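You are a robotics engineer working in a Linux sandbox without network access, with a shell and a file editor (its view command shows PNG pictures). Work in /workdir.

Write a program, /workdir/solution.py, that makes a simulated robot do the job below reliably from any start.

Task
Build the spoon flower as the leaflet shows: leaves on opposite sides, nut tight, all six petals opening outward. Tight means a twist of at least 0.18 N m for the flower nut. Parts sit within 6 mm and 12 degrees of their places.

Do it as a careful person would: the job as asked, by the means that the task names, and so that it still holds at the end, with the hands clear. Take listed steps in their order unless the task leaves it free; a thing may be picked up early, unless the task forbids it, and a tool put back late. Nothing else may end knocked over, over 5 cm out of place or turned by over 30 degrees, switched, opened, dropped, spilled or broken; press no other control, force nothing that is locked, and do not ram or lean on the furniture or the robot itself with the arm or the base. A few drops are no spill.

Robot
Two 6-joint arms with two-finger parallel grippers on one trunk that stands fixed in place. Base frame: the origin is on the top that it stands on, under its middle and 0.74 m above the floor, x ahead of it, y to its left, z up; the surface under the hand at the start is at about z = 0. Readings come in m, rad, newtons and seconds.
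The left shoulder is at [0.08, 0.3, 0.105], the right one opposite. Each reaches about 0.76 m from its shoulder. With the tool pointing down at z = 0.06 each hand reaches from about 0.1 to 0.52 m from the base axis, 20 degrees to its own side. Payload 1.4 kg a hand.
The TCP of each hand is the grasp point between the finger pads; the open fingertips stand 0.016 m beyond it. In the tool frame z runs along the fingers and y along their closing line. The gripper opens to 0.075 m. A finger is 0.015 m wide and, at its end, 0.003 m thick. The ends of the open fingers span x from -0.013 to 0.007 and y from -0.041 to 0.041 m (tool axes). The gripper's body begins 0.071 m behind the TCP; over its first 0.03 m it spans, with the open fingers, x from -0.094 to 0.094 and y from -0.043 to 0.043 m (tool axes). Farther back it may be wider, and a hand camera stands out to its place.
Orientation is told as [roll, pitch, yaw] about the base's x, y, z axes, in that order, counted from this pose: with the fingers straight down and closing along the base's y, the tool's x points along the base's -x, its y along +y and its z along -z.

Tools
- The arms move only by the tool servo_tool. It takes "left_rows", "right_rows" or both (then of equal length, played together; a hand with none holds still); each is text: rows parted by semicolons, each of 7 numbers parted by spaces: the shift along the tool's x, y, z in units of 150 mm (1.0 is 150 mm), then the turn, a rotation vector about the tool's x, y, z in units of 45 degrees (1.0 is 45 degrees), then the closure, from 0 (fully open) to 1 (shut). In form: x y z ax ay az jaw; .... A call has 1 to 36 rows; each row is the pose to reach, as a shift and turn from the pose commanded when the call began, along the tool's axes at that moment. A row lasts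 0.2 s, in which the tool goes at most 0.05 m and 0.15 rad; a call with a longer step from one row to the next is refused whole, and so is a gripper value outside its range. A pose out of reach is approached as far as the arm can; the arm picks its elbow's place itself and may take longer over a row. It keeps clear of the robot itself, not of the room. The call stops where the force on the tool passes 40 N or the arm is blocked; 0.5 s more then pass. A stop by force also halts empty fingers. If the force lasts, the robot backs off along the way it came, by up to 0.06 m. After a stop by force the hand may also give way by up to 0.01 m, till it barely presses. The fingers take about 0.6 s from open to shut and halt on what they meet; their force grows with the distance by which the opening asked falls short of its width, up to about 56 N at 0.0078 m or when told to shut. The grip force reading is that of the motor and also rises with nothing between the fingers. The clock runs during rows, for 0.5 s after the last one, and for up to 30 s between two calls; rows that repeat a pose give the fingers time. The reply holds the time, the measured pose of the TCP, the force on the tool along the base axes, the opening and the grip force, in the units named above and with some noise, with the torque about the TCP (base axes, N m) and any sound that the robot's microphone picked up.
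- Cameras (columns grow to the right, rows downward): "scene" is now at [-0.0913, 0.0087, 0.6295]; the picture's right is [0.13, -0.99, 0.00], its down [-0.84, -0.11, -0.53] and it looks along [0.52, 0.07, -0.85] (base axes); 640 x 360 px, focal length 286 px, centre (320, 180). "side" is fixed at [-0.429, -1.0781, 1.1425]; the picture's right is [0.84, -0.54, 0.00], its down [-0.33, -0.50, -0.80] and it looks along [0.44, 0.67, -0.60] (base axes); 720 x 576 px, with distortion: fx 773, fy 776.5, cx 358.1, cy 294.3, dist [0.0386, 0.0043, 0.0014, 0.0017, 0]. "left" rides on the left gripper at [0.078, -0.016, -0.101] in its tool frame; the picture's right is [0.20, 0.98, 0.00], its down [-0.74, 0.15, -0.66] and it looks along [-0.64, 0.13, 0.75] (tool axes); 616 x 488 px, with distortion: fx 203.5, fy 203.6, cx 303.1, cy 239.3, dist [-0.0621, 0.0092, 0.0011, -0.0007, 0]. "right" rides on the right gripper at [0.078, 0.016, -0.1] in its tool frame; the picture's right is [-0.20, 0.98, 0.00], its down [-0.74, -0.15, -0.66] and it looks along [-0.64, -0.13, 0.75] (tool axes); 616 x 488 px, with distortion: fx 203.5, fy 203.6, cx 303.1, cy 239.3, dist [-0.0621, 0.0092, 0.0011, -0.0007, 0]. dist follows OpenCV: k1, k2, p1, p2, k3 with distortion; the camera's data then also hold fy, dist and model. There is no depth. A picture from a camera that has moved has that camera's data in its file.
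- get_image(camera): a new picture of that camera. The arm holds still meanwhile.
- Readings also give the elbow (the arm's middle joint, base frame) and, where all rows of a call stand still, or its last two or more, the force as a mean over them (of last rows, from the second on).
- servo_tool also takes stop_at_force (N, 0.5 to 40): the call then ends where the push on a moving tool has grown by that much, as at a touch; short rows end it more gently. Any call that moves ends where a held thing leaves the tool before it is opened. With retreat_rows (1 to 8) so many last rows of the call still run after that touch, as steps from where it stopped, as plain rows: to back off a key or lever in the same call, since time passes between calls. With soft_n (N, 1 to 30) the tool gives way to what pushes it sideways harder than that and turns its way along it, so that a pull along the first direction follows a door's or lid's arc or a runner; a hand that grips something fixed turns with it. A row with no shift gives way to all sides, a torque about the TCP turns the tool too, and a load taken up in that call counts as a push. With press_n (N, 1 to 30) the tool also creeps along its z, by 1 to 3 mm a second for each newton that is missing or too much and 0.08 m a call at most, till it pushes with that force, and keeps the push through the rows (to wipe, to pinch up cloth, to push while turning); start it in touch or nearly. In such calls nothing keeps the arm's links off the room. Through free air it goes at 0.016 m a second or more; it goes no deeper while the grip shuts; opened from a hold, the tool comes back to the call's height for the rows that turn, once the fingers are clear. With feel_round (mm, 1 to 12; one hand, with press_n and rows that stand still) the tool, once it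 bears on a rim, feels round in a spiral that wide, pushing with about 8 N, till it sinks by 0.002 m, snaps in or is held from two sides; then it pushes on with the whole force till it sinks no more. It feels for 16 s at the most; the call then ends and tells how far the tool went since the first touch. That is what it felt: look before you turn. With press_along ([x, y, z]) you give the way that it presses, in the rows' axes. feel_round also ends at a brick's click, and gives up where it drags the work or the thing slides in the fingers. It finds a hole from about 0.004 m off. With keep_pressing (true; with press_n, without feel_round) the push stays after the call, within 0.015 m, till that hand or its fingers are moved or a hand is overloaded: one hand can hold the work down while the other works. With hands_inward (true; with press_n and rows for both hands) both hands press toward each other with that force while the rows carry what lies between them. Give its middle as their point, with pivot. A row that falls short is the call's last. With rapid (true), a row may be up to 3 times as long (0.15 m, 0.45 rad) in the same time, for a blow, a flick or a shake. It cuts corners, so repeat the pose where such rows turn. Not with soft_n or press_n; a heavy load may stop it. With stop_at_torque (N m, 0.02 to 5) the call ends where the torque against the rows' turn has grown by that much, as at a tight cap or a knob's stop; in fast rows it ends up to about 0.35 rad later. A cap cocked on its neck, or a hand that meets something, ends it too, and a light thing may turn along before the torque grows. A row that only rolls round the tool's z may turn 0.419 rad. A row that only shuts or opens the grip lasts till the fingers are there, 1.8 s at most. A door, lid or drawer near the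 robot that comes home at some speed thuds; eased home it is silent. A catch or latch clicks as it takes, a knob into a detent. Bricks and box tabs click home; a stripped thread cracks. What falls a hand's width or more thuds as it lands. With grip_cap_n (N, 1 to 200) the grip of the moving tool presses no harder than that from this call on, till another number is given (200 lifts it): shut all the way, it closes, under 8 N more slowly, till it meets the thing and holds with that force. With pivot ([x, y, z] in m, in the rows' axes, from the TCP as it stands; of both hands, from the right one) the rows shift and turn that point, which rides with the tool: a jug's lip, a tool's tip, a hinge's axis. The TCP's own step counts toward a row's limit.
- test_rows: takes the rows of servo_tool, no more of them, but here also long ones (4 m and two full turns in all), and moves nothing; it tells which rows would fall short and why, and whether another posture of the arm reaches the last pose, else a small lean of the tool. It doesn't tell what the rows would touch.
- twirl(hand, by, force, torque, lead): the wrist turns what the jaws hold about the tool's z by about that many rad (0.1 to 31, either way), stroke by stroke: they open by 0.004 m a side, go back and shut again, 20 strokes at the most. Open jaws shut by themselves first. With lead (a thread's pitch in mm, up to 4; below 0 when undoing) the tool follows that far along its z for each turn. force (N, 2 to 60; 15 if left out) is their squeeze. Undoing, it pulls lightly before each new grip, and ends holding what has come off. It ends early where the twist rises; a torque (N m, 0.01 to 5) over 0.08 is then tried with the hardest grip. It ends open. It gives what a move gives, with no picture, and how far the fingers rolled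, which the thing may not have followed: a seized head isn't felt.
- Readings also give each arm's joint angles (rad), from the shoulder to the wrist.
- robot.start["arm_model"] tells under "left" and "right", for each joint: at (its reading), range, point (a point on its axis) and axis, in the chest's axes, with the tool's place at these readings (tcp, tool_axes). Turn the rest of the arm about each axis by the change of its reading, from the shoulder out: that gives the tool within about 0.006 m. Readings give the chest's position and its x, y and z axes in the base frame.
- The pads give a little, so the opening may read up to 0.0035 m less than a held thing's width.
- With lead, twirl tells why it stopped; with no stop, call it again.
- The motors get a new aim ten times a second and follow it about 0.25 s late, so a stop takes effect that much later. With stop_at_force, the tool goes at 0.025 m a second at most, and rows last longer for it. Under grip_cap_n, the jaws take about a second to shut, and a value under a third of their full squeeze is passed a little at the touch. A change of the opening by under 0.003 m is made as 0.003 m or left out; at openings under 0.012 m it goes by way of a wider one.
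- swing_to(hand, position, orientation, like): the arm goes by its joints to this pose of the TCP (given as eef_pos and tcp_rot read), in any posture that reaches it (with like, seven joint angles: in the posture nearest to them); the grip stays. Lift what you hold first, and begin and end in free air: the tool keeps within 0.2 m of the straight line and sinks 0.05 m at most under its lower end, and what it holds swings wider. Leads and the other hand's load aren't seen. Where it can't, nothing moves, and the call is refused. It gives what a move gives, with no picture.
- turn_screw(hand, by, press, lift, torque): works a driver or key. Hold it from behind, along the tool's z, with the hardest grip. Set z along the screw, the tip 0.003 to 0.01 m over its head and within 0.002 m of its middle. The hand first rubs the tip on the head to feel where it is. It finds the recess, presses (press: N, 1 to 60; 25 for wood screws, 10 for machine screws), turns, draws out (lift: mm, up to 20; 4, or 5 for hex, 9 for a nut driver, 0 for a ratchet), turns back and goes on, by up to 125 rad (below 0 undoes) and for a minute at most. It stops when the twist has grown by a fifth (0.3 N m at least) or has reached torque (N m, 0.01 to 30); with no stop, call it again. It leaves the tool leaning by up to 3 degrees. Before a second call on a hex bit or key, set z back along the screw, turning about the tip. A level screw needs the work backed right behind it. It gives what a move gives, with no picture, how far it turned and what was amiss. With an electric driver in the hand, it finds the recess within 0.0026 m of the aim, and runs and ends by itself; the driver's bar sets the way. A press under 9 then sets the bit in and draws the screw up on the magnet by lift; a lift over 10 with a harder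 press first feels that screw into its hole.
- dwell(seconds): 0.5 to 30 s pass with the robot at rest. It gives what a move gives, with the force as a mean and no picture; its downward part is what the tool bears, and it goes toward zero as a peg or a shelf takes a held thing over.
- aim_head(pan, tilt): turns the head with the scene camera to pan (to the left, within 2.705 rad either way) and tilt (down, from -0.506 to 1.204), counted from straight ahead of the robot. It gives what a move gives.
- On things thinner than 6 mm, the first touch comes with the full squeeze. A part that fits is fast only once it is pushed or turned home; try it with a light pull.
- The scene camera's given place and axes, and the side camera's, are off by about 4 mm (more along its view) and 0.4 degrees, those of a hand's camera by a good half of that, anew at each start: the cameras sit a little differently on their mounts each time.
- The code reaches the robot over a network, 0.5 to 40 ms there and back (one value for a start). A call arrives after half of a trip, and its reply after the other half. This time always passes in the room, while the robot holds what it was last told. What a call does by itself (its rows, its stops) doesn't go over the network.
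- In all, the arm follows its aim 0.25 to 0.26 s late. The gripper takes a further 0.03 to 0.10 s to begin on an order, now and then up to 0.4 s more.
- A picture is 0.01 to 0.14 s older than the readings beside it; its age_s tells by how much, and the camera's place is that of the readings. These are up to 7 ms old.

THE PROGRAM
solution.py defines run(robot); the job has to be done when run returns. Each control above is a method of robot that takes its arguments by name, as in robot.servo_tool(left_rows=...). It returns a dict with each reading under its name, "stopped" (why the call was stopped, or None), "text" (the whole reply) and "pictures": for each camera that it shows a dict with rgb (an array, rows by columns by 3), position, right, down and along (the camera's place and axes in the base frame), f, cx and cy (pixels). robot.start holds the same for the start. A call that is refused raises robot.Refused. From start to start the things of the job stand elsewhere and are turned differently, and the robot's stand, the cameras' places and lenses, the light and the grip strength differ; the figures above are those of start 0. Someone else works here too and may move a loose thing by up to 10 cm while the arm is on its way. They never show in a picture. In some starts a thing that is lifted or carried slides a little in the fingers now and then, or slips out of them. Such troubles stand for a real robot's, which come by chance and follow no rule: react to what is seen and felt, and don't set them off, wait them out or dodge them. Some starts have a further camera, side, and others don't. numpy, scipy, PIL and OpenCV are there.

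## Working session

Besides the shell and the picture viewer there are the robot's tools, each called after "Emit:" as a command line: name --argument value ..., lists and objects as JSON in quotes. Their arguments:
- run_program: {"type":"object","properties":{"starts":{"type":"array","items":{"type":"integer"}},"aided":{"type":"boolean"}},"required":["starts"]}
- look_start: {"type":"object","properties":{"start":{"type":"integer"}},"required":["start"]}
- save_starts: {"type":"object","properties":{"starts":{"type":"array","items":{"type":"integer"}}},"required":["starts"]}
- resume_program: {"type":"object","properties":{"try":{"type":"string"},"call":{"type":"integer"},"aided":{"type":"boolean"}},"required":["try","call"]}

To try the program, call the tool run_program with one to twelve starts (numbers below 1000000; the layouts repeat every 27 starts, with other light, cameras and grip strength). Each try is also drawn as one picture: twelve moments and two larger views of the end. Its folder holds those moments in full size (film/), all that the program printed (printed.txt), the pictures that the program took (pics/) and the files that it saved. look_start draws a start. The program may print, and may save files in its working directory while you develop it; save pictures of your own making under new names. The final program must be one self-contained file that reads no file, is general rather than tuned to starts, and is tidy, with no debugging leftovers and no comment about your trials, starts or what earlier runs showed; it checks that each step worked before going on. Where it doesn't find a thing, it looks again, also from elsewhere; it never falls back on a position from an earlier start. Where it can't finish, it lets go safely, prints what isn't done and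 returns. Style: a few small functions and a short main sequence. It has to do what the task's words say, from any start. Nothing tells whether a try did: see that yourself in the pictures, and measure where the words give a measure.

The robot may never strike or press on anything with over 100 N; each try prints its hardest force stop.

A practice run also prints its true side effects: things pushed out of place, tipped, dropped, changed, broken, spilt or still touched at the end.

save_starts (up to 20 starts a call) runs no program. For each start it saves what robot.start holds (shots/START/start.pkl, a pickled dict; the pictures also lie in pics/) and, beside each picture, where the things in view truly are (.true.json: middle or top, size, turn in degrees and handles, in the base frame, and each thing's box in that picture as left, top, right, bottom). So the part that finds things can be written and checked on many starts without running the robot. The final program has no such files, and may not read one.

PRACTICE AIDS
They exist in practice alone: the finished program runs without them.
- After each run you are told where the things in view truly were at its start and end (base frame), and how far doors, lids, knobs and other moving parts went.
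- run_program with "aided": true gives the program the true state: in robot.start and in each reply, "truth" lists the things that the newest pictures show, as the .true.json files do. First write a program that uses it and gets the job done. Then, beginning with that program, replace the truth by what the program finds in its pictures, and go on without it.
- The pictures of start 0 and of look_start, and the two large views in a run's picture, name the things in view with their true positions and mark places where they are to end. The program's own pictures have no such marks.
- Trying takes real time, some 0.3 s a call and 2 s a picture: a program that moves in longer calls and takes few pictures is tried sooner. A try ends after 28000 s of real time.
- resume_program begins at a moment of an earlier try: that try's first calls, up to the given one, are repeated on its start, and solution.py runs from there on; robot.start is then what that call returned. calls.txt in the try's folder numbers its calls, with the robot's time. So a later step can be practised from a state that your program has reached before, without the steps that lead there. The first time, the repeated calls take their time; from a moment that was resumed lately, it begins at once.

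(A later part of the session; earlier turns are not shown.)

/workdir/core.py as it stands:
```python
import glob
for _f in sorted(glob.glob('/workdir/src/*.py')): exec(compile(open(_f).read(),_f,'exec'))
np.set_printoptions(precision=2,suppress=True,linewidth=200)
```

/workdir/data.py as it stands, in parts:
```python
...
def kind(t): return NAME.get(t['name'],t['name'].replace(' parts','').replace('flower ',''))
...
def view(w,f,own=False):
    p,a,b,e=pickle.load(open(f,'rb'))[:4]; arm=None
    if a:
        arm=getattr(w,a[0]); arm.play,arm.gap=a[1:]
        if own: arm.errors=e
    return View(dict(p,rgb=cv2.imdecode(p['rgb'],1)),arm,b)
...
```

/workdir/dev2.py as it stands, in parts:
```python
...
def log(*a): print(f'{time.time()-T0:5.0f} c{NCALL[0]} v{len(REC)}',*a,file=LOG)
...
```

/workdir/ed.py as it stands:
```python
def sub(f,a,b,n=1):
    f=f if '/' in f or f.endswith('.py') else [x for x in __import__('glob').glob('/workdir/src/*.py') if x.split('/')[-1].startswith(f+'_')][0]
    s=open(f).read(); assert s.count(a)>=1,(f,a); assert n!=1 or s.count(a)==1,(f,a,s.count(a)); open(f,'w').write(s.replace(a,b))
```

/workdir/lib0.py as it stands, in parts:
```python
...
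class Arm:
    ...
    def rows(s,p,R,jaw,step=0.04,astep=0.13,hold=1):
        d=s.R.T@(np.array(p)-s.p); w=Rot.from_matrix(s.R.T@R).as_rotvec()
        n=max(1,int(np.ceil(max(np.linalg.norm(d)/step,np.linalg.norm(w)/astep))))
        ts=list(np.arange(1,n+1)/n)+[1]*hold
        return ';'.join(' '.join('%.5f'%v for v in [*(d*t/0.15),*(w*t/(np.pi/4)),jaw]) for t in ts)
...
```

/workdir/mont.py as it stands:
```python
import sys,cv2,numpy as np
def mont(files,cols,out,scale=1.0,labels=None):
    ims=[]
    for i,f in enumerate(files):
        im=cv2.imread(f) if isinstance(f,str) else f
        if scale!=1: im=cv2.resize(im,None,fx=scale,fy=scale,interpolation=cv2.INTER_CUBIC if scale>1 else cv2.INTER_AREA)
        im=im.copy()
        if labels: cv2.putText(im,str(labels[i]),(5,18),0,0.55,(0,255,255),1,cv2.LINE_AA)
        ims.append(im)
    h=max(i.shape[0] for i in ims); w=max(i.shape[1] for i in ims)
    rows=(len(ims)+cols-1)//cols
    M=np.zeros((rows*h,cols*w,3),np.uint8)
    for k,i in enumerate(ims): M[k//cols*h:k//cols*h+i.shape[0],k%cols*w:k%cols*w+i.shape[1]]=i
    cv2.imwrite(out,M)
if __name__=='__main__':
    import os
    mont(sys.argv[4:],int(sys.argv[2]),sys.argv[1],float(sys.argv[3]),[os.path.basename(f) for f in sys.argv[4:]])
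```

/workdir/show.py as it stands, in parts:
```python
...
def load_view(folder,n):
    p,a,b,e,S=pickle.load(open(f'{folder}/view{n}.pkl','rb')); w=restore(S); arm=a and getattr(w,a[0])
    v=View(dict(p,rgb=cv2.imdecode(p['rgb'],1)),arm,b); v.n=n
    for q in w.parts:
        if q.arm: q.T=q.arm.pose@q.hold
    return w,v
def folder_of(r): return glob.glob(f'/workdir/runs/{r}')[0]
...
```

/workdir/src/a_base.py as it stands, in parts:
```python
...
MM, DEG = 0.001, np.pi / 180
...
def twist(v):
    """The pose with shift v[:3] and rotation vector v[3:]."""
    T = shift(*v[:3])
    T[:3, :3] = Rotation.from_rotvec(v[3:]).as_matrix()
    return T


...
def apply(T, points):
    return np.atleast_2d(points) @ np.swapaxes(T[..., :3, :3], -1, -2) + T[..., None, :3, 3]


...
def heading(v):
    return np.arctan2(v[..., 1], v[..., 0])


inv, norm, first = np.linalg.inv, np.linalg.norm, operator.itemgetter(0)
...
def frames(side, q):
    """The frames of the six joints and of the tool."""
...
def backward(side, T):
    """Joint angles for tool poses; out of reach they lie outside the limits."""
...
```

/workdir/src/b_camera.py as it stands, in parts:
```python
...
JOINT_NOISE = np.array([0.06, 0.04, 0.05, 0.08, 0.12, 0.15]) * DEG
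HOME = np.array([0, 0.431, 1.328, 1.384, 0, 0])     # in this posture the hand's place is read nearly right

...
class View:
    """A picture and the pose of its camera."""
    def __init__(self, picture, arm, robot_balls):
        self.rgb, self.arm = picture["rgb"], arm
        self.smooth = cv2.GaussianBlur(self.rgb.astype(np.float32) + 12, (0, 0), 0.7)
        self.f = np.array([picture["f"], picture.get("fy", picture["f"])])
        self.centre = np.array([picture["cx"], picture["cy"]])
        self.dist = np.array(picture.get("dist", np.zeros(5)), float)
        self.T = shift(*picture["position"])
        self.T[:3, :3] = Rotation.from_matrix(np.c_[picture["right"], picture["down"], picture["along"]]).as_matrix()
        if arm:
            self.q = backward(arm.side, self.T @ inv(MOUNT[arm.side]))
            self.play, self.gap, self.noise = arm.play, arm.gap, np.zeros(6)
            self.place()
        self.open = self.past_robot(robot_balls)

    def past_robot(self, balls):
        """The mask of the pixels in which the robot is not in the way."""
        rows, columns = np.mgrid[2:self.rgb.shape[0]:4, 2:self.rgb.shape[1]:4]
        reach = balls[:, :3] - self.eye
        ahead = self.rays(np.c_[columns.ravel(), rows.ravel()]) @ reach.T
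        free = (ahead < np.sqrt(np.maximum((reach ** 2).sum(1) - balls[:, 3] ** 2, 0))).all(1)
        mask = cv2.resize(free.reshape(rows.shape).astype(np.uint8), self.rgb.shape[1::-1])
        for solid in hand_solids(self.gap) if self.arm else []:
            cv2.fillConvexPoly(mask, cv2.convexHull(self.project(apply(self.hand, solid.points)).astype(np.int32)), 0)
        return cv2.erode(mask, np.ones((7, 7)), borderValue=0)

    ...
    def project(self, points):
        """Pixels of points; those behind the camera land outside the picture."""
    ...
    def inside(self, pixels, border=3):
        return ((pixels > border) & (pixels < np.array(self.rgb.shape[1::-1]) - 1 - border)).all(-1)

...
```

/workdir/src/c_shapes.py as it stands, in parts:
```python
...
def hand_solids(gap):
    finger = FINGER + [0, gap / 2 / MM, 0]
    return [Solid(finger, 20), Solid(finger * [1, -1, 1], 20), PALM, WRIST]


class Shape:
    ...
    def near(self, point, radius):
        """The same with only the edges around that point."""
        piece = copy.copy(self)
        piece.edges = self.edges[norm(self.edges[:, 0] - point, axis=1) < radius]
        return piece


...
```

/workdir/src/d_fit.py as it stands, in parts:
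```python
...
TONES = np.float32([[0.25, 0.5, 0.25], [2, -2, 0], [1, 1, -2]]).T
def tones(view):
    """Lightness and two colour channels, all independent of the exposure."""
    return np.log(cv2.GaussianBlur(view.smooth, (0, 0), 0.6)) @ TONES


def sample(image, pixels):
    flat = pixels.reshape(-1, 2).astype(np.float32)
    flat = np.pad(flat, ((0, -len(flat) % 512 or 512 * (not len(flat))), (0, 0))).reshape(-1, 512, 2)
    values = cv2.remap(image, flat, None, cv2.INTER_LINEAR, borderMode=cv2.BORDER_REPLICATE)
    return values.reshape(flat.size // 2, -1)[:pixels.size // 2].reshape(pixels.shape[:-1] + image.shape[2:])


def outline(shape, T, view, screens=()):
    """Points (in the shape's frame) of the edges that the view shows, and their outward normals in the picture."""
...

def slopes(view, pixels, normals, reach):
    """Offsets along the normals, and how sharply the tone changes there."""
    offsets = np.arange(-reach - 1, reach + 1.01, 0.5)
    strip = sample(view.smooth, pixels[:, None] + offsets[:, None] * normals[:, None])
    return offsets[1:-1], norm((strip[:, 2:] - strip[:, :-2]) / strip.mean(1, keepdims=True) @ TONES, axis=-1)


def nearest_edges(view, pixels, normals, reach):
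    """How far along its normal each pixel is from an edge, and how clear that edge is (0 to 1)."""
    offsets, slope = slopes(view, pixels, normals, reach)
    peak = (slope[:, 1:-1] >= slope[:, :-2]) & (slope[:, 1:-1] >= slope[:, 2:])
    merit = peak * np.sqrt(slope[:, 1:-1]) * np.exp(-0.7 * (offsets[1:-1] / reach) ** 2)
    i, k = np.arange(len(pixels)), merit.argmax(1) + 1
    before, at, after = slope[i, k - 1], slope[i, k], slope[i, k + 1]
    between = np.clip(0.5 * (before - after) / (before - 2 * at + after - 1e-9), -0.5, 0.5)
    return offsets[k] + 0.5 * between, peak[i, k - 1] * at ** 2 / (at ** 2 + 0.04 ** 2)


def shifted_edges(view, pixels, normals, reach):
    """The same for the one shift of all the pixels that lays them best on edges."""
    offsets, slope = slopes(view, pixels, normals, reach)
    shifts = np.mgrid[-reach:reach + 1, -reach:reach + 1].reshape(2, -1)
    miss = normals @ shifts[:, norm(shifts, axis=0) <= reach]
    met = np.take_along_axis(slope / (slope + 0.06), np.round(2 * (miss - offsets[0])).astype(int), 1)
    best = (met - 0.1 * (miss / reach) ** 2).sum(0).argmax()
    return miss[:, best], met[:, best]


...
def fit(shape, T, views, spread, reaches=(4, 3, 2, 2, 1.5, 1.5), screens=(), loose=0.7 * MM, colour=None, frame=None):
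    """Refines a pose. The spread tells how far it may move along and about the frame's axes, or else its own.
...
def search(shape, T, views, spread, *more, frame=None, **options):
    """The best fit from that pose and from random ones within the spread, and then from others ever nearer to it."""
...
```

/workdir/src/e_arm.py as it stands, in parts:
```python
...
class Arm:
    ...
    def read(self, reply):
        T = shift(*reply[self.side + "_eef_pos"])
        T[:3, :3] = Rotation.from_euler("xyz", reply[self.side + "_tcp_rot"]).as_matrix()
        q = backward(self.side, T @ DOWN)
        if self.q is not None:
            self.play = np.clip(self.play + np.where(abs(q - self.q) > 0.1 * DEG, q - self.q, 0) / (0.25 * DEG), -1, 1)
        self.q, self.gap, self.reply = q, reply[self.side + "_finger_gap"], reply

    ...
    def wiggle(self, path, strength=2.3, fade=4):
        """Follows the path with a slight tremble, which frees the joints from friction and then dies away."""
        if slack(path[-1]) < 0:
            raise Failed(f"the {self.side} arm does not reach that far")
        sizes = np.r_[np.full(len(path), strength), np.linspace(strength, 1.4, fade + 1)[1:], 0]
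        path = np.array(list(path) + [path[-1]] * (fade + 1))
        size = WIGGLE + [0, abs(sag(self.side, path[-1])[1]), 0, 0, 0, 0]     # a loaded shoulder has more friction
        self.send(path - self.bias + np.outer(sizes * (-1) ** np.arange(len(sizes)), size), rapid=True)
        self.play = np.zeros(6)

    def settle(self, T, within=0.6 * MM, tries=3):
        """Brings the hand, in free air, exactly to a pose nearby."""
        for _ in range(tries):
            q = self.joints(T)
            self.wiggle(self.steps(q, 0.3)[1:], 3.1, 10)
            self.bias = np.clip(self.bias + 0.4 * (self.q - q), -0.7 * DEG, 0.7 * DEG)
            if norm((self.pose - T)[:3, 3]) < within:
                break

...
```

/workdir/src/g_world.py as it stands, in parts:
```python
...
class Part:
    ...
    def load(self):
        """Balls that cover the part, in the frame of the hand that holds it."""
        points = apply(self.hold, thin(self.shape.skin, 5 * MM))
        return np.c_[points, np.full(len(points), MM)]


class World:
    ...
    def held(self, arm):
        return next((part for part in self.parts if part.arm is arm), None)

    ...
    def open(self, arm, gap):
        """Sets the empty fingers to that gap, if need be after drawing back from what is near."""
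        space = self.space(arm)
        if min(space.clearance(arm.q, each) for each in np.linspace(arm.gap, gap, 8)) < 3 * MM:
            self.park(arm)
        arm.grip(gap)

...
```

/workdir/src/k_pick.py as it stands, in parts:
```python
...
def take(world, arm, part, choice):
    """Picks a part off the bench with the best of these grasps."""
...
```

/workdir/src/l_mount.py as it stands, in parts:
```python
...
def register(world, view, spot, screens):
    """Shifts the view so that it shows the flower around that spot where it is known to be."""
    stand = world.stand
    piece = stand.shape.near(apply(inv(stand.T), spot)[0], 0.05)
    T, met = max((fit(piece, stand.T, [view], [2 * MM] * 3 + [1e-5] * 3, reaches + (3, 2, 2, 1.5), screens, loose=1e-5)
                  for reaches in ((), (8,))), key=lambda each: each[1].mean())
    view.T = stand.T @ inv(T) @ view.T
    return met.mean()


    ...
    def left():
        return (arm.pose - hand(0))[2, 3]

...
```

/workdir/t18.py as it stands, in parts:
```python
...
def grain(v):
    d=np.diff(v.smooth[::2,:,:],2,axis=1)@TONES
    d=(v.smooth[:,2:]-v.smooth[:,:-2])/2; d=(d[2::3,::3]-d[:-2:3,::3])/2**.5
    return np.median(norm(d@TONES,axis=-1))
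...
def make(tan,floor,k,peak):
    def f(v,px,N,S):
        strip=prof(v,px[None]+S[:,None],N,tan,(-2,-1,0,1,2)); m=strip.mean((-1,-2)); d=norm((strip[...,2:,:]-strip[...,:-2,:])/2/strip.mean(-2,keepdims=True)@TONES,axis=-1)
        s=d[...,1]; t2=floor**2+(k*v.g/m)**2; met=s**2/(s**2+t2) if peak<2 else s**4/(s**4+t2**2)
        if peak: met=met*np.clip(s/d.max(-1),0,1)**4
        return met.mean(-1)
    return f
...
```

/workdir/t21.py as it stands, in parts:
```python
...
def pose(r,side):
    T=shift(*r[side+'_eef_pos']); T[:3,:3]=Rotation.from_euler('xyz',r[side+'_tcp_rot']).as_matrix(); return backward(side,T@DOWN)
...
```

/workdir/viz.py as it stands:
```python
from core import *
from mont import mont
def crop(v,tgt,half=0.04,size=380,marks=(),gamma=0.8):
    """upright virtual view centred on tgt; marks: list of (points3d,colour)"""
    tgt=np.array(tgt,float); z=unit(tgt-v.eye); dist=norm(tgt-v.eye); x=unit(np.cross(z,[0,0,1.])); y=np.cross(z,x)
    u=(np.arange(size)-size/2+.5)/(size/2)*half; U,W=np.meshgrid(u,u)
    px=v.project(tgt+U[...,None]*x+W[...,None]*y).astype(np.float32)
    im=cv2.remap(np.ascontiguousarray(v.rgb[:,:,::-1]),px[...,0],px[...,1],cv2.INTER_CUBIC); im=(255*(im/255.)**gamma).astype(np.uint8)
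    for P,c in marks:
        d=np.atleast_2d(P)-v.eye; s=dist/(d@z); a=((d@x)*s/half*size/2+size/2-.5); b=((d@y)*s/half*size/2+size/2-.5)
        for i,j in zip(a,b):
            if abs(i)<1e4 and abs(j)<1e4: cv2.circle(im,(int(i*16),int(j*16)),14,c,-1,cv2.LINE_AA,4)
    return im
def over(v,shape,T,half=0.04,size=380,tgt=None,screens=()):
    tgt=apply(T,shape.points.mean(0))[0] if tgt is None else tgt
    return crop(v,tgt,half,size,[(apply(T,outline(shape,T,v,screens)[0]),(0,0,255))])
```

```bash
cd /workdir; cat >> t21.py <<'E'
print()
def segs(side,q):
    F=frames(side,q); P=[f[:3,3] for f in F]; T=F[-1]
    L=lambda a,b:np.linspace(a,b,15)
    return dict(upper=L(P[1],P[2]),fore=L(P[2],P[3]),fore2=L(apply(F[2],[-.06,0,.03])[0],apply(F[2],[-.06,0,.245])[0]),w=L(P[3],P[4]),h=L(P[4],apply(T,[-.044,0,-.1])[0]),palm=apply(T,np.linspace([-.1,0,-.09],[0,0,-.09],9)),axis=apply(T,np.linspace([0,0,-.12],[0,0,-.06],5)),tip=apply(T,np.linspace([0,0,-.06],[0,0,0],5)),cam=apply(T,[[.085,0,-.115]]))
def dist(ql,qr):
    A,B=segs('left',ql),segs('right',qr); out={}
    for i in A:
        for j in B:
            k=tuple(sorted((i,j))); out[k]=min(out.get(k,9),norm(A[i][:,None]-B[j],axis=-1).min())
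    return out
OK=[]
for f in glob.glob('runs/050*/view*.pkl'):
    S=pickle.load(open(f,'rb'))[4]; OK.append(dist(*S['q']))
keys=list(OK[0]); M=np.array([[o[k] for k in keys] for o in OK])
for f in sorted(glob.glob('runs/05*/stop*.pkl')):
    a,r,cmd=pickle.load(open(f,'rb')); key=[k for k in r if 'reach' in k]
    if not key or 'other arm' not in r[key[0]]: continue
    side=key[0].split()[0]; row=int(re.search(r'row (\d+)',r[key[0]])[1]); rows=np.array([x.split() for x in a[side+'_rows'].split(';')],float)
    k=0 if side=='left' else 1; q=[pose(r,'left'),pose(r,'right')]; q[k]=backward(side,cmd[k]@twist(rows[row-1,:6]*np.repeat([0.15,np.pi/4],3))); d=dist(*q)
    print(f,[(kk,round(d[kk]/MM),round(M[:,i].min()/MM),int((M[:,i]<d[kk]).sum())) for i,kk in enumerate(keys) if (M[:,i]<d[kk]).sum()<12])
E
OMP_NUM_THREADS=1 python3 t21.py | tail -4
```

```text
runs/050_start13/stop1237.pkl [(('palm', 'upper'), 127, 92, 6), (('fore', 'h'), 130, 123, 2), (('fore', 'palm'), 77, 99, 0), (('axis', 'fore'), 156, 130, 10), (('fore', 'tip'), 146, 138, 10), (('fore2', 'h'), 142, 123, 10), (('fore2', 'palm'), 88, 101, 0), (('fore2', 'tip'), 155, 138, 10), (('tip', 'w'), 121, 135, 0)]
runs/050_start25/stop1653.pkl [(('w', 'w'), 158, 124, 11)]
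runs/050_start25/stop260.pkl [(('axis', 'upper'), 138, 110, 1), (('tip', 'upper'), 106, 90, 5), (('fore2', 'h'), 146, 123, 10), (('fore2', 'palm'), 94, 101, 0)]
runs/050_start25/stop262.pkl [(('axis', 'upper'), 143, 110, 5), (('fore2', 'h'), 149, 123, 10), (('fore2', 'palm'), 98, 101, 0)]
```

```bash
cd /workdir; awk '/MOUNT 5/,/MOUNT 6/' runs/050_start13/log.txt | cut -c1-210 | sed 's/  */ /g' | head -60
```

```text
 896 c658 v118 MOUNT 5 holder
 896 c658 v118 take left holder [ 476.81 -117.27 19.25] tilt 40 rel 40 merit 11.2
 910 c677 v119 closed [53 53] gap 48.0 moved [-0.03 0.53 0.27 -0.21 -0.04 -0.32] miss [ 0.82 -0. 1.59]
 915 c681 v119 enter [-26.91 0.6 86.54 61.54 21.96 30.01]
 928 c688 v121 measure [52 33 41 54 60 52 38 35] off [-1.15 0.18 6.28 0.46 1.49 0.1 ] hold [ 0.7 0.4 0.8 -0. 1. -0. ] true-seen [-0.31 0.4 -0.93] yaw -93.0/-34 tilt 1/1.6
 935 c694 v123 measure [56 57 59 63 56] off [-1.73 -0.46 2.59 -0.1 0.49 -0.03] hold [-0.4 -0.2 0.5 0. -0. -0. ] true-seen [-0.38 0.44 -1.24] yaw -93.0/-34 tilt 0/0.5
 941 c700 v125 measure [56 59 51 60 57] off [-2.48 -0.9 3.17 -0.14 0.58 -0.1 ] hold [ 0.1 0.3 -0.1 0. -0. -0. ] true-seen [-0.54 0.38 -0.82] yaw -93.0/-34 tilt 0/0.6
 948 c706 v127 measure [54 59 49 61 57] off [-1.8 -0.19 3.64 -0.08 0.34 -0.01] hold [ 0.3 -0.1 -0.2 -0. -0. -0. ] true-seen [-0.46 0.16 -1.29] yaw -94.0/-34 tilt 0/0.4
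 956 c712 v129 measure [56 57 49 59 57] off [-2.63 -0.66 2.52 -0.02 0.45 0.22] hold [-0.2 -0.4 0.1 -0. -0. -0. ] true-seen [-0.52 0.1 -1.17] yaw -93.0/-34 tilt 0/0.4
 961 c715 v129 press 1.5 [-0.1 1. -0. ]
 962 c717 v131 measure [61 61 41 65 57] off [-0.53 0.08 -1.09 0.17 0.27 0.1 ] hold [-0.7 -0.6 -0. 0. -0. -0. ] true-seen [-0.63 -0.31 -1.56] yaw -94.0/-34 tilt 0/0.3
 970 c724 v133 measure [59 57 22 62 57] off [-1.37 -0.2 3.33 -0.02 0.37 -0.2 ] hold [ 0.1 -0.1 0.5 -0. -0. -0. ] true-seen [ 0.2 0.43 -0.98] yaw -94.0/-34 tilt 0/0.4
 976 c730 v135 measure [59 58 25 55 56] off [-2.54 0.59 2.67 -0.03 0.44 0.05] hold [ 0.5 0.6 -0.3 0. 0. -0. ] true-seen [-0.29 0.11 -1.32] yaw -93.0/-34 tilt 0/0.4
 983 c736 v137 measure [60 61 20 55 57] off [-1.82 0.03 2.68 -0.05 0.58 0.09] hold [-0.3 -0.4 0.1 -0. -0. -0. ] true-seen [-0.59 -0. -1.33] yaw -93.0/-34 tilt 0/0.6
 989 c742 v139 measure [59 62 23 55 55] off [-1.5 -0.04 4.09 -0.16 0.38 -0.19] hold [ 0.5 1. 0.2 0. -0. -0. ] true-seen [ 0.2 1.21 -0.74] yaw -94.0/-34 tilt 1/0.4
 996 c745 v139 press 1.5 [-2.2 0.5 1. ]
 998 c747 v141 measure [56 57 21 60 57] off [-2.06 -0.68 -0.05 0.03 0.1 0.29] hold [-0.3 0.1 -0.4 -0. 0. -0. ] true-seen [ 0.07 0.42 -0.6 ] yaw -93.0/-34 tilt 1/0.1
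 1007 c754 v143 measure [61 61 29 53 57] off [-1.94 -1.23 1.5 -0.14 0.78 0. ] hold [ 0.2 -0.2 -0.1 -0. -0. -0. ] true-seen [ 0.18 -0.02 -1.15] yaw -94.0/-34 tilt 0/0.8
 1013 c760 v145 measure [62 63 26 55 57] off [-0.03 -0.56 3.53 -0.06 0.47 0.13] hold [-0.3 -0.7 0.3 -0. -0. -0. ] true-seen [ 0.27 0.48 -1.18] yaw -93.0/-34 tilt 0/0.5
 1019 c766 v147 measure [59 59 29 53 56] off [ 0.07 0.43 3.43 -0.07 0.47 0.07] hold [-0.1 0.2 -0.1 -0. -0. -0. ] true-seen [-0.37 0.71 -1.08] yaw -93.0/-34 tilt 0/0.5
 1027 c772 v149 measure [56 61 21 54 55] off [ 0.09 -0.44 2.96 -0.07 0.28 -0.08] hold [ 0.4 1. 0.1 0. -0. -0. ] true-seen [ 0.13 0.43 -0.61] yaw -94.0/-34 tilt 1/0.3
 1032 c775 v149 press 1.5 [-0.8 1.2 -0.6]
 1033 c777 v151 measure [60 60 25 60 58] off [-0.12 -0.13 -1.83 0.16 0.34 0.07] hold [-0.6 -0.6 0. 0. 0. -0. ] true-seen [ 0.14 1.09 -0.82] yaw -94.0/-34 tilt 0/0.4
 1042 c784 v153 measure [54 58 21 53 56] off [-2.28 1.11 3.68 -0.1 0.48 -0.08] hold [ 0.4 0.4 -0.4 0. -0. -0. ] true-seen [ 0.19 0.83 -1.33] yaw -94.0/-34 tilt 0/0.5
 1049 c790 v155 measure [55 61 25 56 56] off [-3.18 1.49 1.85 0.03 0.54 0.06] hold [ 0.5 0.3 0. 0. -0. -0. ] true-seen [-0.28 0.02 -0.5 ] yaw -93.0/-34 tilt 0/0.5
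 1055 c796 v157 measure [59 59 23 54 55] off [-1.33 0.3 3.07 -0.03 0.44 -0. ] hold [-0.7 -1.1 0.1 -0. -0. -0. ] true-seen [-0.13 0.04 -0.72] yaw -94.0/-34 tilt 0/0.4
 1062 c802 v159 measure [60 60 26 50 57] off [-0.9 0.96 4.01 -0. 0.23 -0.01] hold [-0.1 0.1 0.1 0. -0. -0. ] true-seen [ 0.18 -0.28 -0.66] yaw -94.0/-34 tilt 1/0.2
 1068 c805 v159 press 1.5 [-0.1 0.3 0.7]
 1069 c807 v161 measure [60 61 23 60 57] off [-0.35 0.79 -0.9 -0.03 0.18 -0.12] hold [-0.2 -0.6 0.3 0. -0. -0. ] true-seen [-0.19 0.16 -0.75] yaw -94.0/-34 tilt 1/0.2
 1078 c814 v163 measure [58 59 26 59 56] off [-3.44 0.11 2.12 -0.23 0.62 -0.05] hold [ 0.7 1.2 -0. -0. 0. -0. ] true-seen [-0.32 1. -0.77] yaw -93.0/-34 tilt 1/0.7
 1085 c820 v165 measure [59 61 24 52 57] off [-3.72 -1.01 3.03 -0.1 0.49 0.04] hold [-0.1 -0.6 -0.2 0. -0. -0. ] true-seen [-0.43 0.77 -0.68] yaw -94.0/-34 tilt 0/0.5
 1091 c826 v167 measure [56 56 24 55 57] off [-3.62 -0.59 2.94 -0.05 0.59 -0.02] hold [ 0.1 0.2 -0.1 0. -0. -0. ] true-seen [ 0.24 0.5 -0.59] yaw -94.0/-34 tilt 0/0.6
 1098 c832 v169 measure [59 59 24 53 58] off [-3.77 -0.36 3.35 -0.11 0.48 -0.07] hold [-0.4 -0.5 -0. -0. -0. -0. ] true-seen [ 0.24 0.2 -1. ] yaw -94.0/-34 tilt 0/0.5
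 1104 c835 v169 press 1.5 [-0.5 0.7 1.8]
 1105 c837 v171 measure [61 60 26 51 57] off [-2.15 0.41 0.18 0.13 0.02 0.07] hold [ 0. 0.1 0.1 0. -0. -0. ] true-seen [-0.45 0.46 -0.83] yaw -94.0/-34 tilt 1/0.1
 1113 c844 v173 measure [58 62 30 47 58] off [-2.13 -1.2 2.39 -0.12 0.63 -0.09] hold [ 0.7 0.7 -0.1 0. -0. -0. ] true-seen [ 0.33 -0.17 -1.04] yaw -94.0/-34 tilt 0/0.6
 1120 c850 v175 measure [59 60 24 48 57] off [-2.18 -1.84 3.45 0.03 0.55 0.06] hold [-0.2 -0.3 -0. -0. -0. -0. ] true-seen [-0.23 0.35 -1.1 ] yaw -93.0/-34 tilt 0/0.6
 1127 c856 v177 measure [62 62 30 60 58] off [-2.24 -1.88 3.67 -0.03 0.45 0.11] hold [-0.4 -0.3 0.1 0. -0. -0. ] true-seen [-0.16 0.33 -1.32] yaw -94.0/-34 tilt 0/0.5
 1134 c862 v179 measure [60 61 29 60 57] off [-2.57 -1.9 1.78 -0.15 0.77 -0.05] hold [-0.3 -0.5 0.4 -0. -0. -0. ] true-seen [ 0.07 0.17 -1.43] yaw -94.0/-34 tilt 0/0.8
 1140 c865 v179 press 1.5 [-1.2 0.9 1.9]
 1141 c867 v181 measure [57 57 31 57 57] off [-1.76 -1.44 0.54 0.07 0.19 -0.04] hold [-0.1 -0.3 -0.1 -0. -0. -0. ] true-seen [ 0.25 0.23 -1.19] yaw -94.0/-34 tilt 1/0.2
 1149 c874 v183 measure [58 60 27 56 57] off [-0.69 1.68 1.53 -0.23 0.81 -0.11] hold [ 0.3 0.5 0.3 0. -0. -0. ] true-seen [-0.5 0.26 -1.18] yaw -94.0/-34 tilt 0/0.8
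 1156 c880 v185 measure [58 58 28 55 56] off [-1.45 1.71 3.39 -0.06 0.58 -0.01] hold [ 0.3 0.4 -0.4 0. -0. -0. ] true-seen [ 0.15 0.82 -1.04] yaw -94.0/-34 tilt 0/0.6
 1163 c886 v187 measure [58 61 24 57 57] off [-0.83 1.21 2.92 0.02 0.54 0.06] hold [-0.1 0.3 0. 0. -0. -0. ] true-seen [-0.06 0.58 -0.57] yaw -93.0/-34 tilt 0/0.5
 1170 c892 v189 measure [51 32 37 57 58 48 37 33] off [-0.7 0.2 2.56 0.26 0.96 0.12] hold [-0.2 -1.2 0.6 -0. 0.5 -0. ] true-seen [ 0.36 0.56 -0.21] yaw -94.0/-34 tilt 0/1.0
 1175 c895 v189 press 1.5 [-2. -0.1 -3.6]
 1176 c897 v191 measure [58 58 29 62 59] off [-0.44 0.01 -5.06 0.05 0.95 -0.14] hold [-0.3 -0.1 0.1 -0. -0. -0. ] true-seen [ 0.24 0.84 -0.59] yaw -94.0/-34 tilt 1/0.9
 1188 c903 v191 lowered [ 0.31 -1.18 1.15 -0.05 -0.03 -0.1 ] [ 0.2 -0. 0.6 2.4 1.4 2.2]
 1199 c915 v193 closer 191r0.13 192l0.14 10
 1202 c915 v193 confirm 5 True [59 59 57 59 60 58 59 59] [-0. 0. 0. 0. 0. 0.69] true-seen [ 0. 0. -0.65] yaw -93.0/-34 tilt 1/0.0
 1202 c915 v193 mounted 306
 1202 c915 v193 MOUNT 6 disc
```

```bash
cd /workdir; cat > t22.py <<'E'
from data import *
import sys
for r in sys.argv[1:]:
    f=f'runs/{r}'; R={}
    for n in range(999):
        if not os.path.exists(f'{f}/view{n}.pkl'): break
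        S=pickle.load(open(f'{f}/view{n}.pkl','rb'))[4]; held=[p[0] for p in S['parts'] if p[3]=='left']
        R.setdefault((len(S['built']),held[0] if held else '-'),[]).append(S['bias'][0]/DEG)
    for k,b in R.items():
        if k[1]!='-': print(r,k,len(b),np.array(b[-1]))
E
OMP_NUM_THREADS=1 python3 t22.py 050_start13 050_start25 | cut -c1-120
```

```text
050_start13 (0, 'sleeve') 12 [0.25 0.37 0.21 0.51 0.43 0.19]
050_start13 (1, 'leaf') 16 [ 0.09  0.17  0.33  0.45 -0.03 -0.16]
050_start13 (2, 'sleeve') 12 [ 0.11  0.24  0.26  0.7   0.11 -0.09]
050_start13 (3, 'leaf') 6 [ 0.14  0.31  0.37  0.46  0.18 -0.08]
050_start13 (4, 'sleeve') 12 [ 0.17  0.15  0.13  0.7   0.11 -0.07]
050_start13 (5, 'holder') 72 [ 0.15  0.68 -0.08  0.7  -0.23 -0.08]
050_start13 (6, 'disc') 6 [ 0.06  0.7  -0.37  0.7   0.22 -0.11]
050_start13 (7, 'nut') 12 [ 0.1   0.55 -0.21  0.7   0.08 -0.08]
050_start13 (8, 'petal') 17 [ 0.25  0.48 -0.26  0.59  0.44  0.12]
050_start13 (9, 'petal') 13 [ 0.18  0.31 -0.22  0.68  0.21  0.04]
050_start13 (10, 'petal') 20 [ 0.11  0.58 -0.42  0.54  0.67  0.07]
050_start13 (11, 'petal') 25 [ 0.07  0.52 -0.1   0.46  0.52  0.05]
050_start13 (12, 'petal') 16 [0.06 0.25 0.15 0.43 0.17 0.04]
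050_start13 (13, 'petal') 13 [0.04 0.34 0.31 0.2  0.49 0.01]
050_start25 (0, 'sleeve') 6 [ 0.16  0.5  -0.17  0.69  0.23  0.04]
050_start25 (1, 'leaf') 12 [ 0.12  0.27  0.32  0.23 -0.    0.  ]
050_start25 (2, 'sleeve') 8 [ 0.23  0.39 -0.13  0.65  0.17  0.07]
050_start25 (3, 'leaf') 6 [ 0.18  0.61 -0.12  0.34  0.18 -0.03]
050_start25 (4, 'sleeve') 16 [ 0.23  0.49 -0.23  0.7   0.29  0.16]
050_start25 (5, 'holder') 6 [ 0.48  0.7  -0.45  0.7   0.19  0.36]
050_start25 (6, 'disc') 6 [0.52 0.63 0.08 0.47 0.42 0.37]
050_start25 (7, 'nut') 28 [ 0.38  0.57 -0.22  0.7   0.33  0.26]
050_start25 (8, 'petal') 13 [ 0.05  0.48  0.02  0.08 -0.21  0.01]
050_start25 (9, 'petal') 28 [0.12 0.21 0.12 0.29 0.69 0.07]
050_start25 (10, 'petal') 267 [-0.03  0.37  0.26 -0.16  0.1   0.06]
```

```bash
cd /workdir; cp -r src old/src_v7; cat > e1.py <<'E'
from ed import *
sub('d','''def shifted_edges(view, pixels, normals, reach):
    """The same for the one shift of all the pixels that lays them best on edges."""
    offsets, slope = slopes(view, pixels, normals, reach)
    shifts = np.mgrid[-reach:reach + 1, -reach:reach + 1].reshape(2, -1)
    miss = normals @ shifts[:, norm(shifts, axis=0) <= reach]
    met = np.take_along_axis(slope / (slope + 0.06), np.round(2 * (miss - offsets[0])).astype(int), 1)
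    best = (met - 0.1 * (miss / reach) ** 2).sum(0).argmax()
    return miss[:, best], met[:, best]
''','''@functools.lru_cache(4)
def edge_maps(view):
    """For eight directions, how clearly (0 to 255) each pixel lies on an edge across it. In the dark, grain mimics edges."""
    tone, maps = cv2.transform(np.log(view.smooth, dtype=np.float32), TONES.T), []
    faint = 0.07 ** 2 + (2.6 * FINE / view.smooth[..., 1].astype(np.float32)) ** 2
    y, x = np.mgrid[-2:3, -2:3]
    for angle in np.arange(8) * np.pi / 8:
        across, along = np.cos(angle) * x + np.sin(angle) * y, np.cos(angle) * y - np.sin(angle) * x
        kernel = across * np.exp(-across ** 2 - along ** 2 / 4)
        sharp = cv2.transform(cv2.filter2D(tone, -1, kernel / (kernel * across).sum()) ** 2, np.ones((1, 3))) + 1e-9
        peak = cv2.dilate(sharp, np.uint8((abs(along) < 0.6) & (abs(across) < 1.5)))
        maps.append(np.uint8(255 * sharp / (sharp + faint) * (sharp / peak) ** 2))
    return np.array(maps)


def shifted_edges(view, pixels, normals, reach):
    """The same for the one shift of all the pixels that lays them best on edges."""
    shifts = np.mgrid[-reach:reach + 1, -reach:reach + 1].reshape(2, -1)
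    shifts, maps = shifts[:, norm(shifts, axis=0) <= reach], edge_maps(view)
    direction = np.round(heading(normals) * 8 / np.pi).astype(int) % 8
    at = np.ravel_multi_index((direction, *pixels.round().astype(int).T[::-1]), maps.shape)
    met = maps.take(at[:, None] + [1, maps.shape[2]] @ shifts, mode="clip")
    best = (met.sum(0) * (1 - 0.25 * (norm(shifts, axis=0) / reach) ** 2)).argmax()
    miss = normals @ shifts[:, best]
    return miss, met[:, best] / 255 * (1 + (miss / (0.35 * reach)) ** 2)
''')
sub('d','''def slopes(view, pixels, normals, reach):
    """Offsets along the normals, and how sharply the tone changes there."""
    offsets = np.arange(-reach - 1, reach + 1.01, 0.5)
    strip = sample(view.smooth, pixels[:, None] + offsets[:, None] * normals[:, None])
    return offsets[1:-1], norm((strip[:, 2:] - strip[:, :-2]) / strip.mean(1, keepdims=True) @ TONES, axis=-1)


''','')
sub('d','''    offsets, slope = slopes(view, pixels, normals, reach)
    peak =''','''    offsets = np.arange(-reach - 1, reach + 1.01, 0.5)
    strip = sample(view.smooth, pixels[:, None] + offsets[:, None] * normals[:, None]).astype(np.float32)
    offsets, slope = offsets[1:-1], norm((strip[:, 2:] - strip[:, :-2]) / strip.mean(1, keepdims=True) @ TONES, axis=-1)
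    peak =''')
sub('d','''    return np.log(cv2.GaussianBlur(view.smooth, (0, 0), 0.6)) @ TONES''','''    return cv2.transform(np.log(cv2.GaussianBlur(view.smooth, (0, 0), 0.6), dtype=np.float32), TONES.T)''')
sub('b','''        self.rgb, self.arm = picture["rgb"], arm
        self.smooth = cv2.GaussianBlur(self.rgb.astype(np.float32) + 12, (0, 0), 0.7)''','''        self.arm, self.size = arm, picture["rgb"].shape[1::-1]
        self.smooth = cv2.GaussianBlur((picture["rgb"].astype(np.uint16) + 12) * FINE, (0, 0), 0.7)''')
sub('b','np.mgrid[2:self.rgb.shape[0]:4, 2:self.rgb.shape[1]:4]','np.mgrid[2:self.size[1]:4, 2:self.size[0]:4]')
sub('b','self.rgb.shape[1::-1])\n        for solid','self.size)\n        for solid')
sub('b','np.array(self.rgb.shape[1::-1])','np.array(self.size)')
sub('b','HOME = np','FINE = 128                                          # steps into which a smoothed picture cuts each grey level\nHOME = np')
sub('l','''    T, met = max((fit(piece, stand.T, [view], [2 * MM] * 3 + [1e-5] * 3, reaches + (3, 2, 2, 1.5), screens, loose=1e-5)
                  for reaches in ((), (8,))), key=lambda each: each[1].mean())
''','''    reach = max(6, round(view.f[0] * 7 * MM / norm(spot - view.eye)))
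    T, met = fit(piece, stand.T, [view], [2.5 * MM] * 3 + [1e-5] * 3, (reach, 6, 2, 2, 1.5), screens, loose=1e-5)
''')
sub('e','(-1) ** np.arange(len(sizes))','(-1.0) ** np.arange(-len(sizes), 0)')
sub('e','self.bias + 0.4 * (self.q - q), -0.7 * DEG, 0.7 * DEG','self.bias + 0.5 * (self.q - q), -1.6 * DEG, 1.6 * DEG')
sub('viz.py','v.rgb[:,:,::-1]','getattr(v,"rgb",None)[:,:,::-1]')
E
python3 e1.py; cat >> core.py <<'E'
_vinit=View.__init__
def _keep(s,p,*a): _vinit(s,p,*a); s.rgb=p['rgb']
View.__init__=_keep
E
cat > t19.py <<'E'
"""global registration shifts of measure views"""
from show import *
import re
exec(open('/workdir/t18.py').read().split("VAR=")[0].split("import re")[1])
fn=make((-1.5,0,1.5),.08,2,1); bad=0; N0=0; tt=0
for r in sys.argv[1:]:
    f=folder_of(r); ns=[]; last=None
    for l in open(f+'/log.txt'):
        if '  enter' in l: last=int(re.search(r' v(\d+)',l)[1])
        if '  measure' in l and last is not None: ns+=range(last,int(re.search(r' v(\d+)',l)[1])); last=None
    for n in ns:
        w,v=load_view(f,n); part=w.held(w.left); T=w.left.pose@part.hold; scr=[(hand_solids(w.left.gap),w.left.pose),(part.shape.solids,T)]; st=w.stand; c=T[:3,3]
        u=copy.copy(v); u.smooth=v.smooth.astype(np.float32)/FINE; u.g=grain(u)
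        P,N=outline(st.shape.near(apply(inv(st.T),c)[0],0.05),st.T,v,scr); px=v.project(apply(st.T,P)); mm=v.f[0]*MM/norm(c-v.eye)
        if len(P)<5: print(n,'none'); continue
        G=np.arange(-np.ceil(8*mm),np.ceil(8*mm)+.1,1); S=np.stack(np.meshgrid(G,G),-1).reshape(-1,2); k=slice(None,None,1+len(P)//200)
        M=fn(u,px[k],N[k],S); b=M.argmax(); far=norm(S-S[b],axis=1)>max(1.5*mm,2); m=apply(st.T,P).mean(0); p0=v.project(m); t=time.time(); seen=register(w,v,c,scr); tt+=time.time()-t; d=(v.project(m)-p0)/mm; N0+=1
        if norm(d-S[b]/mm)>1: print(r,f'{n}{v.arm.side[0]} {part.kind[:2]} n{len(P)} brute',S[b]/mm,f'z{(M[b]-M[far].max())/M.std():.1f} register',d,round(seen,2))
print(N0,tt/N0)
E
OMP_NUM_THREADS=1 timeout 500 python3 t19.py 050_start25 050_start13 050_start9
```

```text
050_start25 84l sl n111 brute [0.7 1.4] z0.2 register [ 0.76 -0.22] 0.55
050_start25 255r nu n344 brute [ 3.51 -5.61] z0.8 register [ 2.83 -4.45] 0.45
050_start25 309l pe n363 brute [ 4.55 -1.71] z0.3 register [3.36 0.13] 0.29
050_start25 316l pe n364 brute [ 4.   -1.14] z0.3 register [3.24 0.53] 0.31
050_start13 60l le n98 brute [0.   2.74] z0.2 register [ 0.21 -0.16] 0.68
050_start13 95l le n97 brute [-0.68  3.42] z0.3 register [-0.42  0.17] 0.69
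050_start13 284l pe n367 brute [-0.57 -1.14] z0.7 register [-0.03 -0.25] 0.36Traceback (most recent call last):
  File "/workdir/t19.py", line 9, in <module>
    if '  enter' in l: last=int(re.search(r' v(\d+)',l)[1])
                                ~~~~~~~~~~~~~~~~~~~~~~~^^^
TypeError: 'NoneType' object is not subscriptable
```

```bash
cd /workdir; cat > t23.py <<'E'
"""registration overlays: t23.py RUN:n ..."""
from show import *
I=[];L=[]
for a in sys.argv[1:]:
    r,n=a.split(':'); w,v=load_view(folder_of(r),int(n)); part=w.held(w.left); T=w.left.pose@part.hold; scr=[(hand_solids(w.left.gap),w.left.pose),(part.shape.solids,T)]; st=w.stand; c=T[:3,3]
    seen=register(w,v,c,scr); P=apply(st.T,outline(st.shape.near(apply(inv(st.T),c)[0],0.05),st.T,v,scr)[0])
    I+=[crop(v,c,0.04,420),crop(v,c,0.04,420,[(P,(0,255,0))])]; L+=[f'{a} {norm(v.eye-c):.2f}',f'{seen:.2f}']
mont(I[0::2]+I[1::2],len(I)//2,'/workdir/v/a.png',1,L[0::2]+L[1::2])
E
OMP_NUM_THREADS=1 python3 t23.py 050_start25:309 050_start25:316 050_start13:284 050_start25:255
```

```text
(no output)
```

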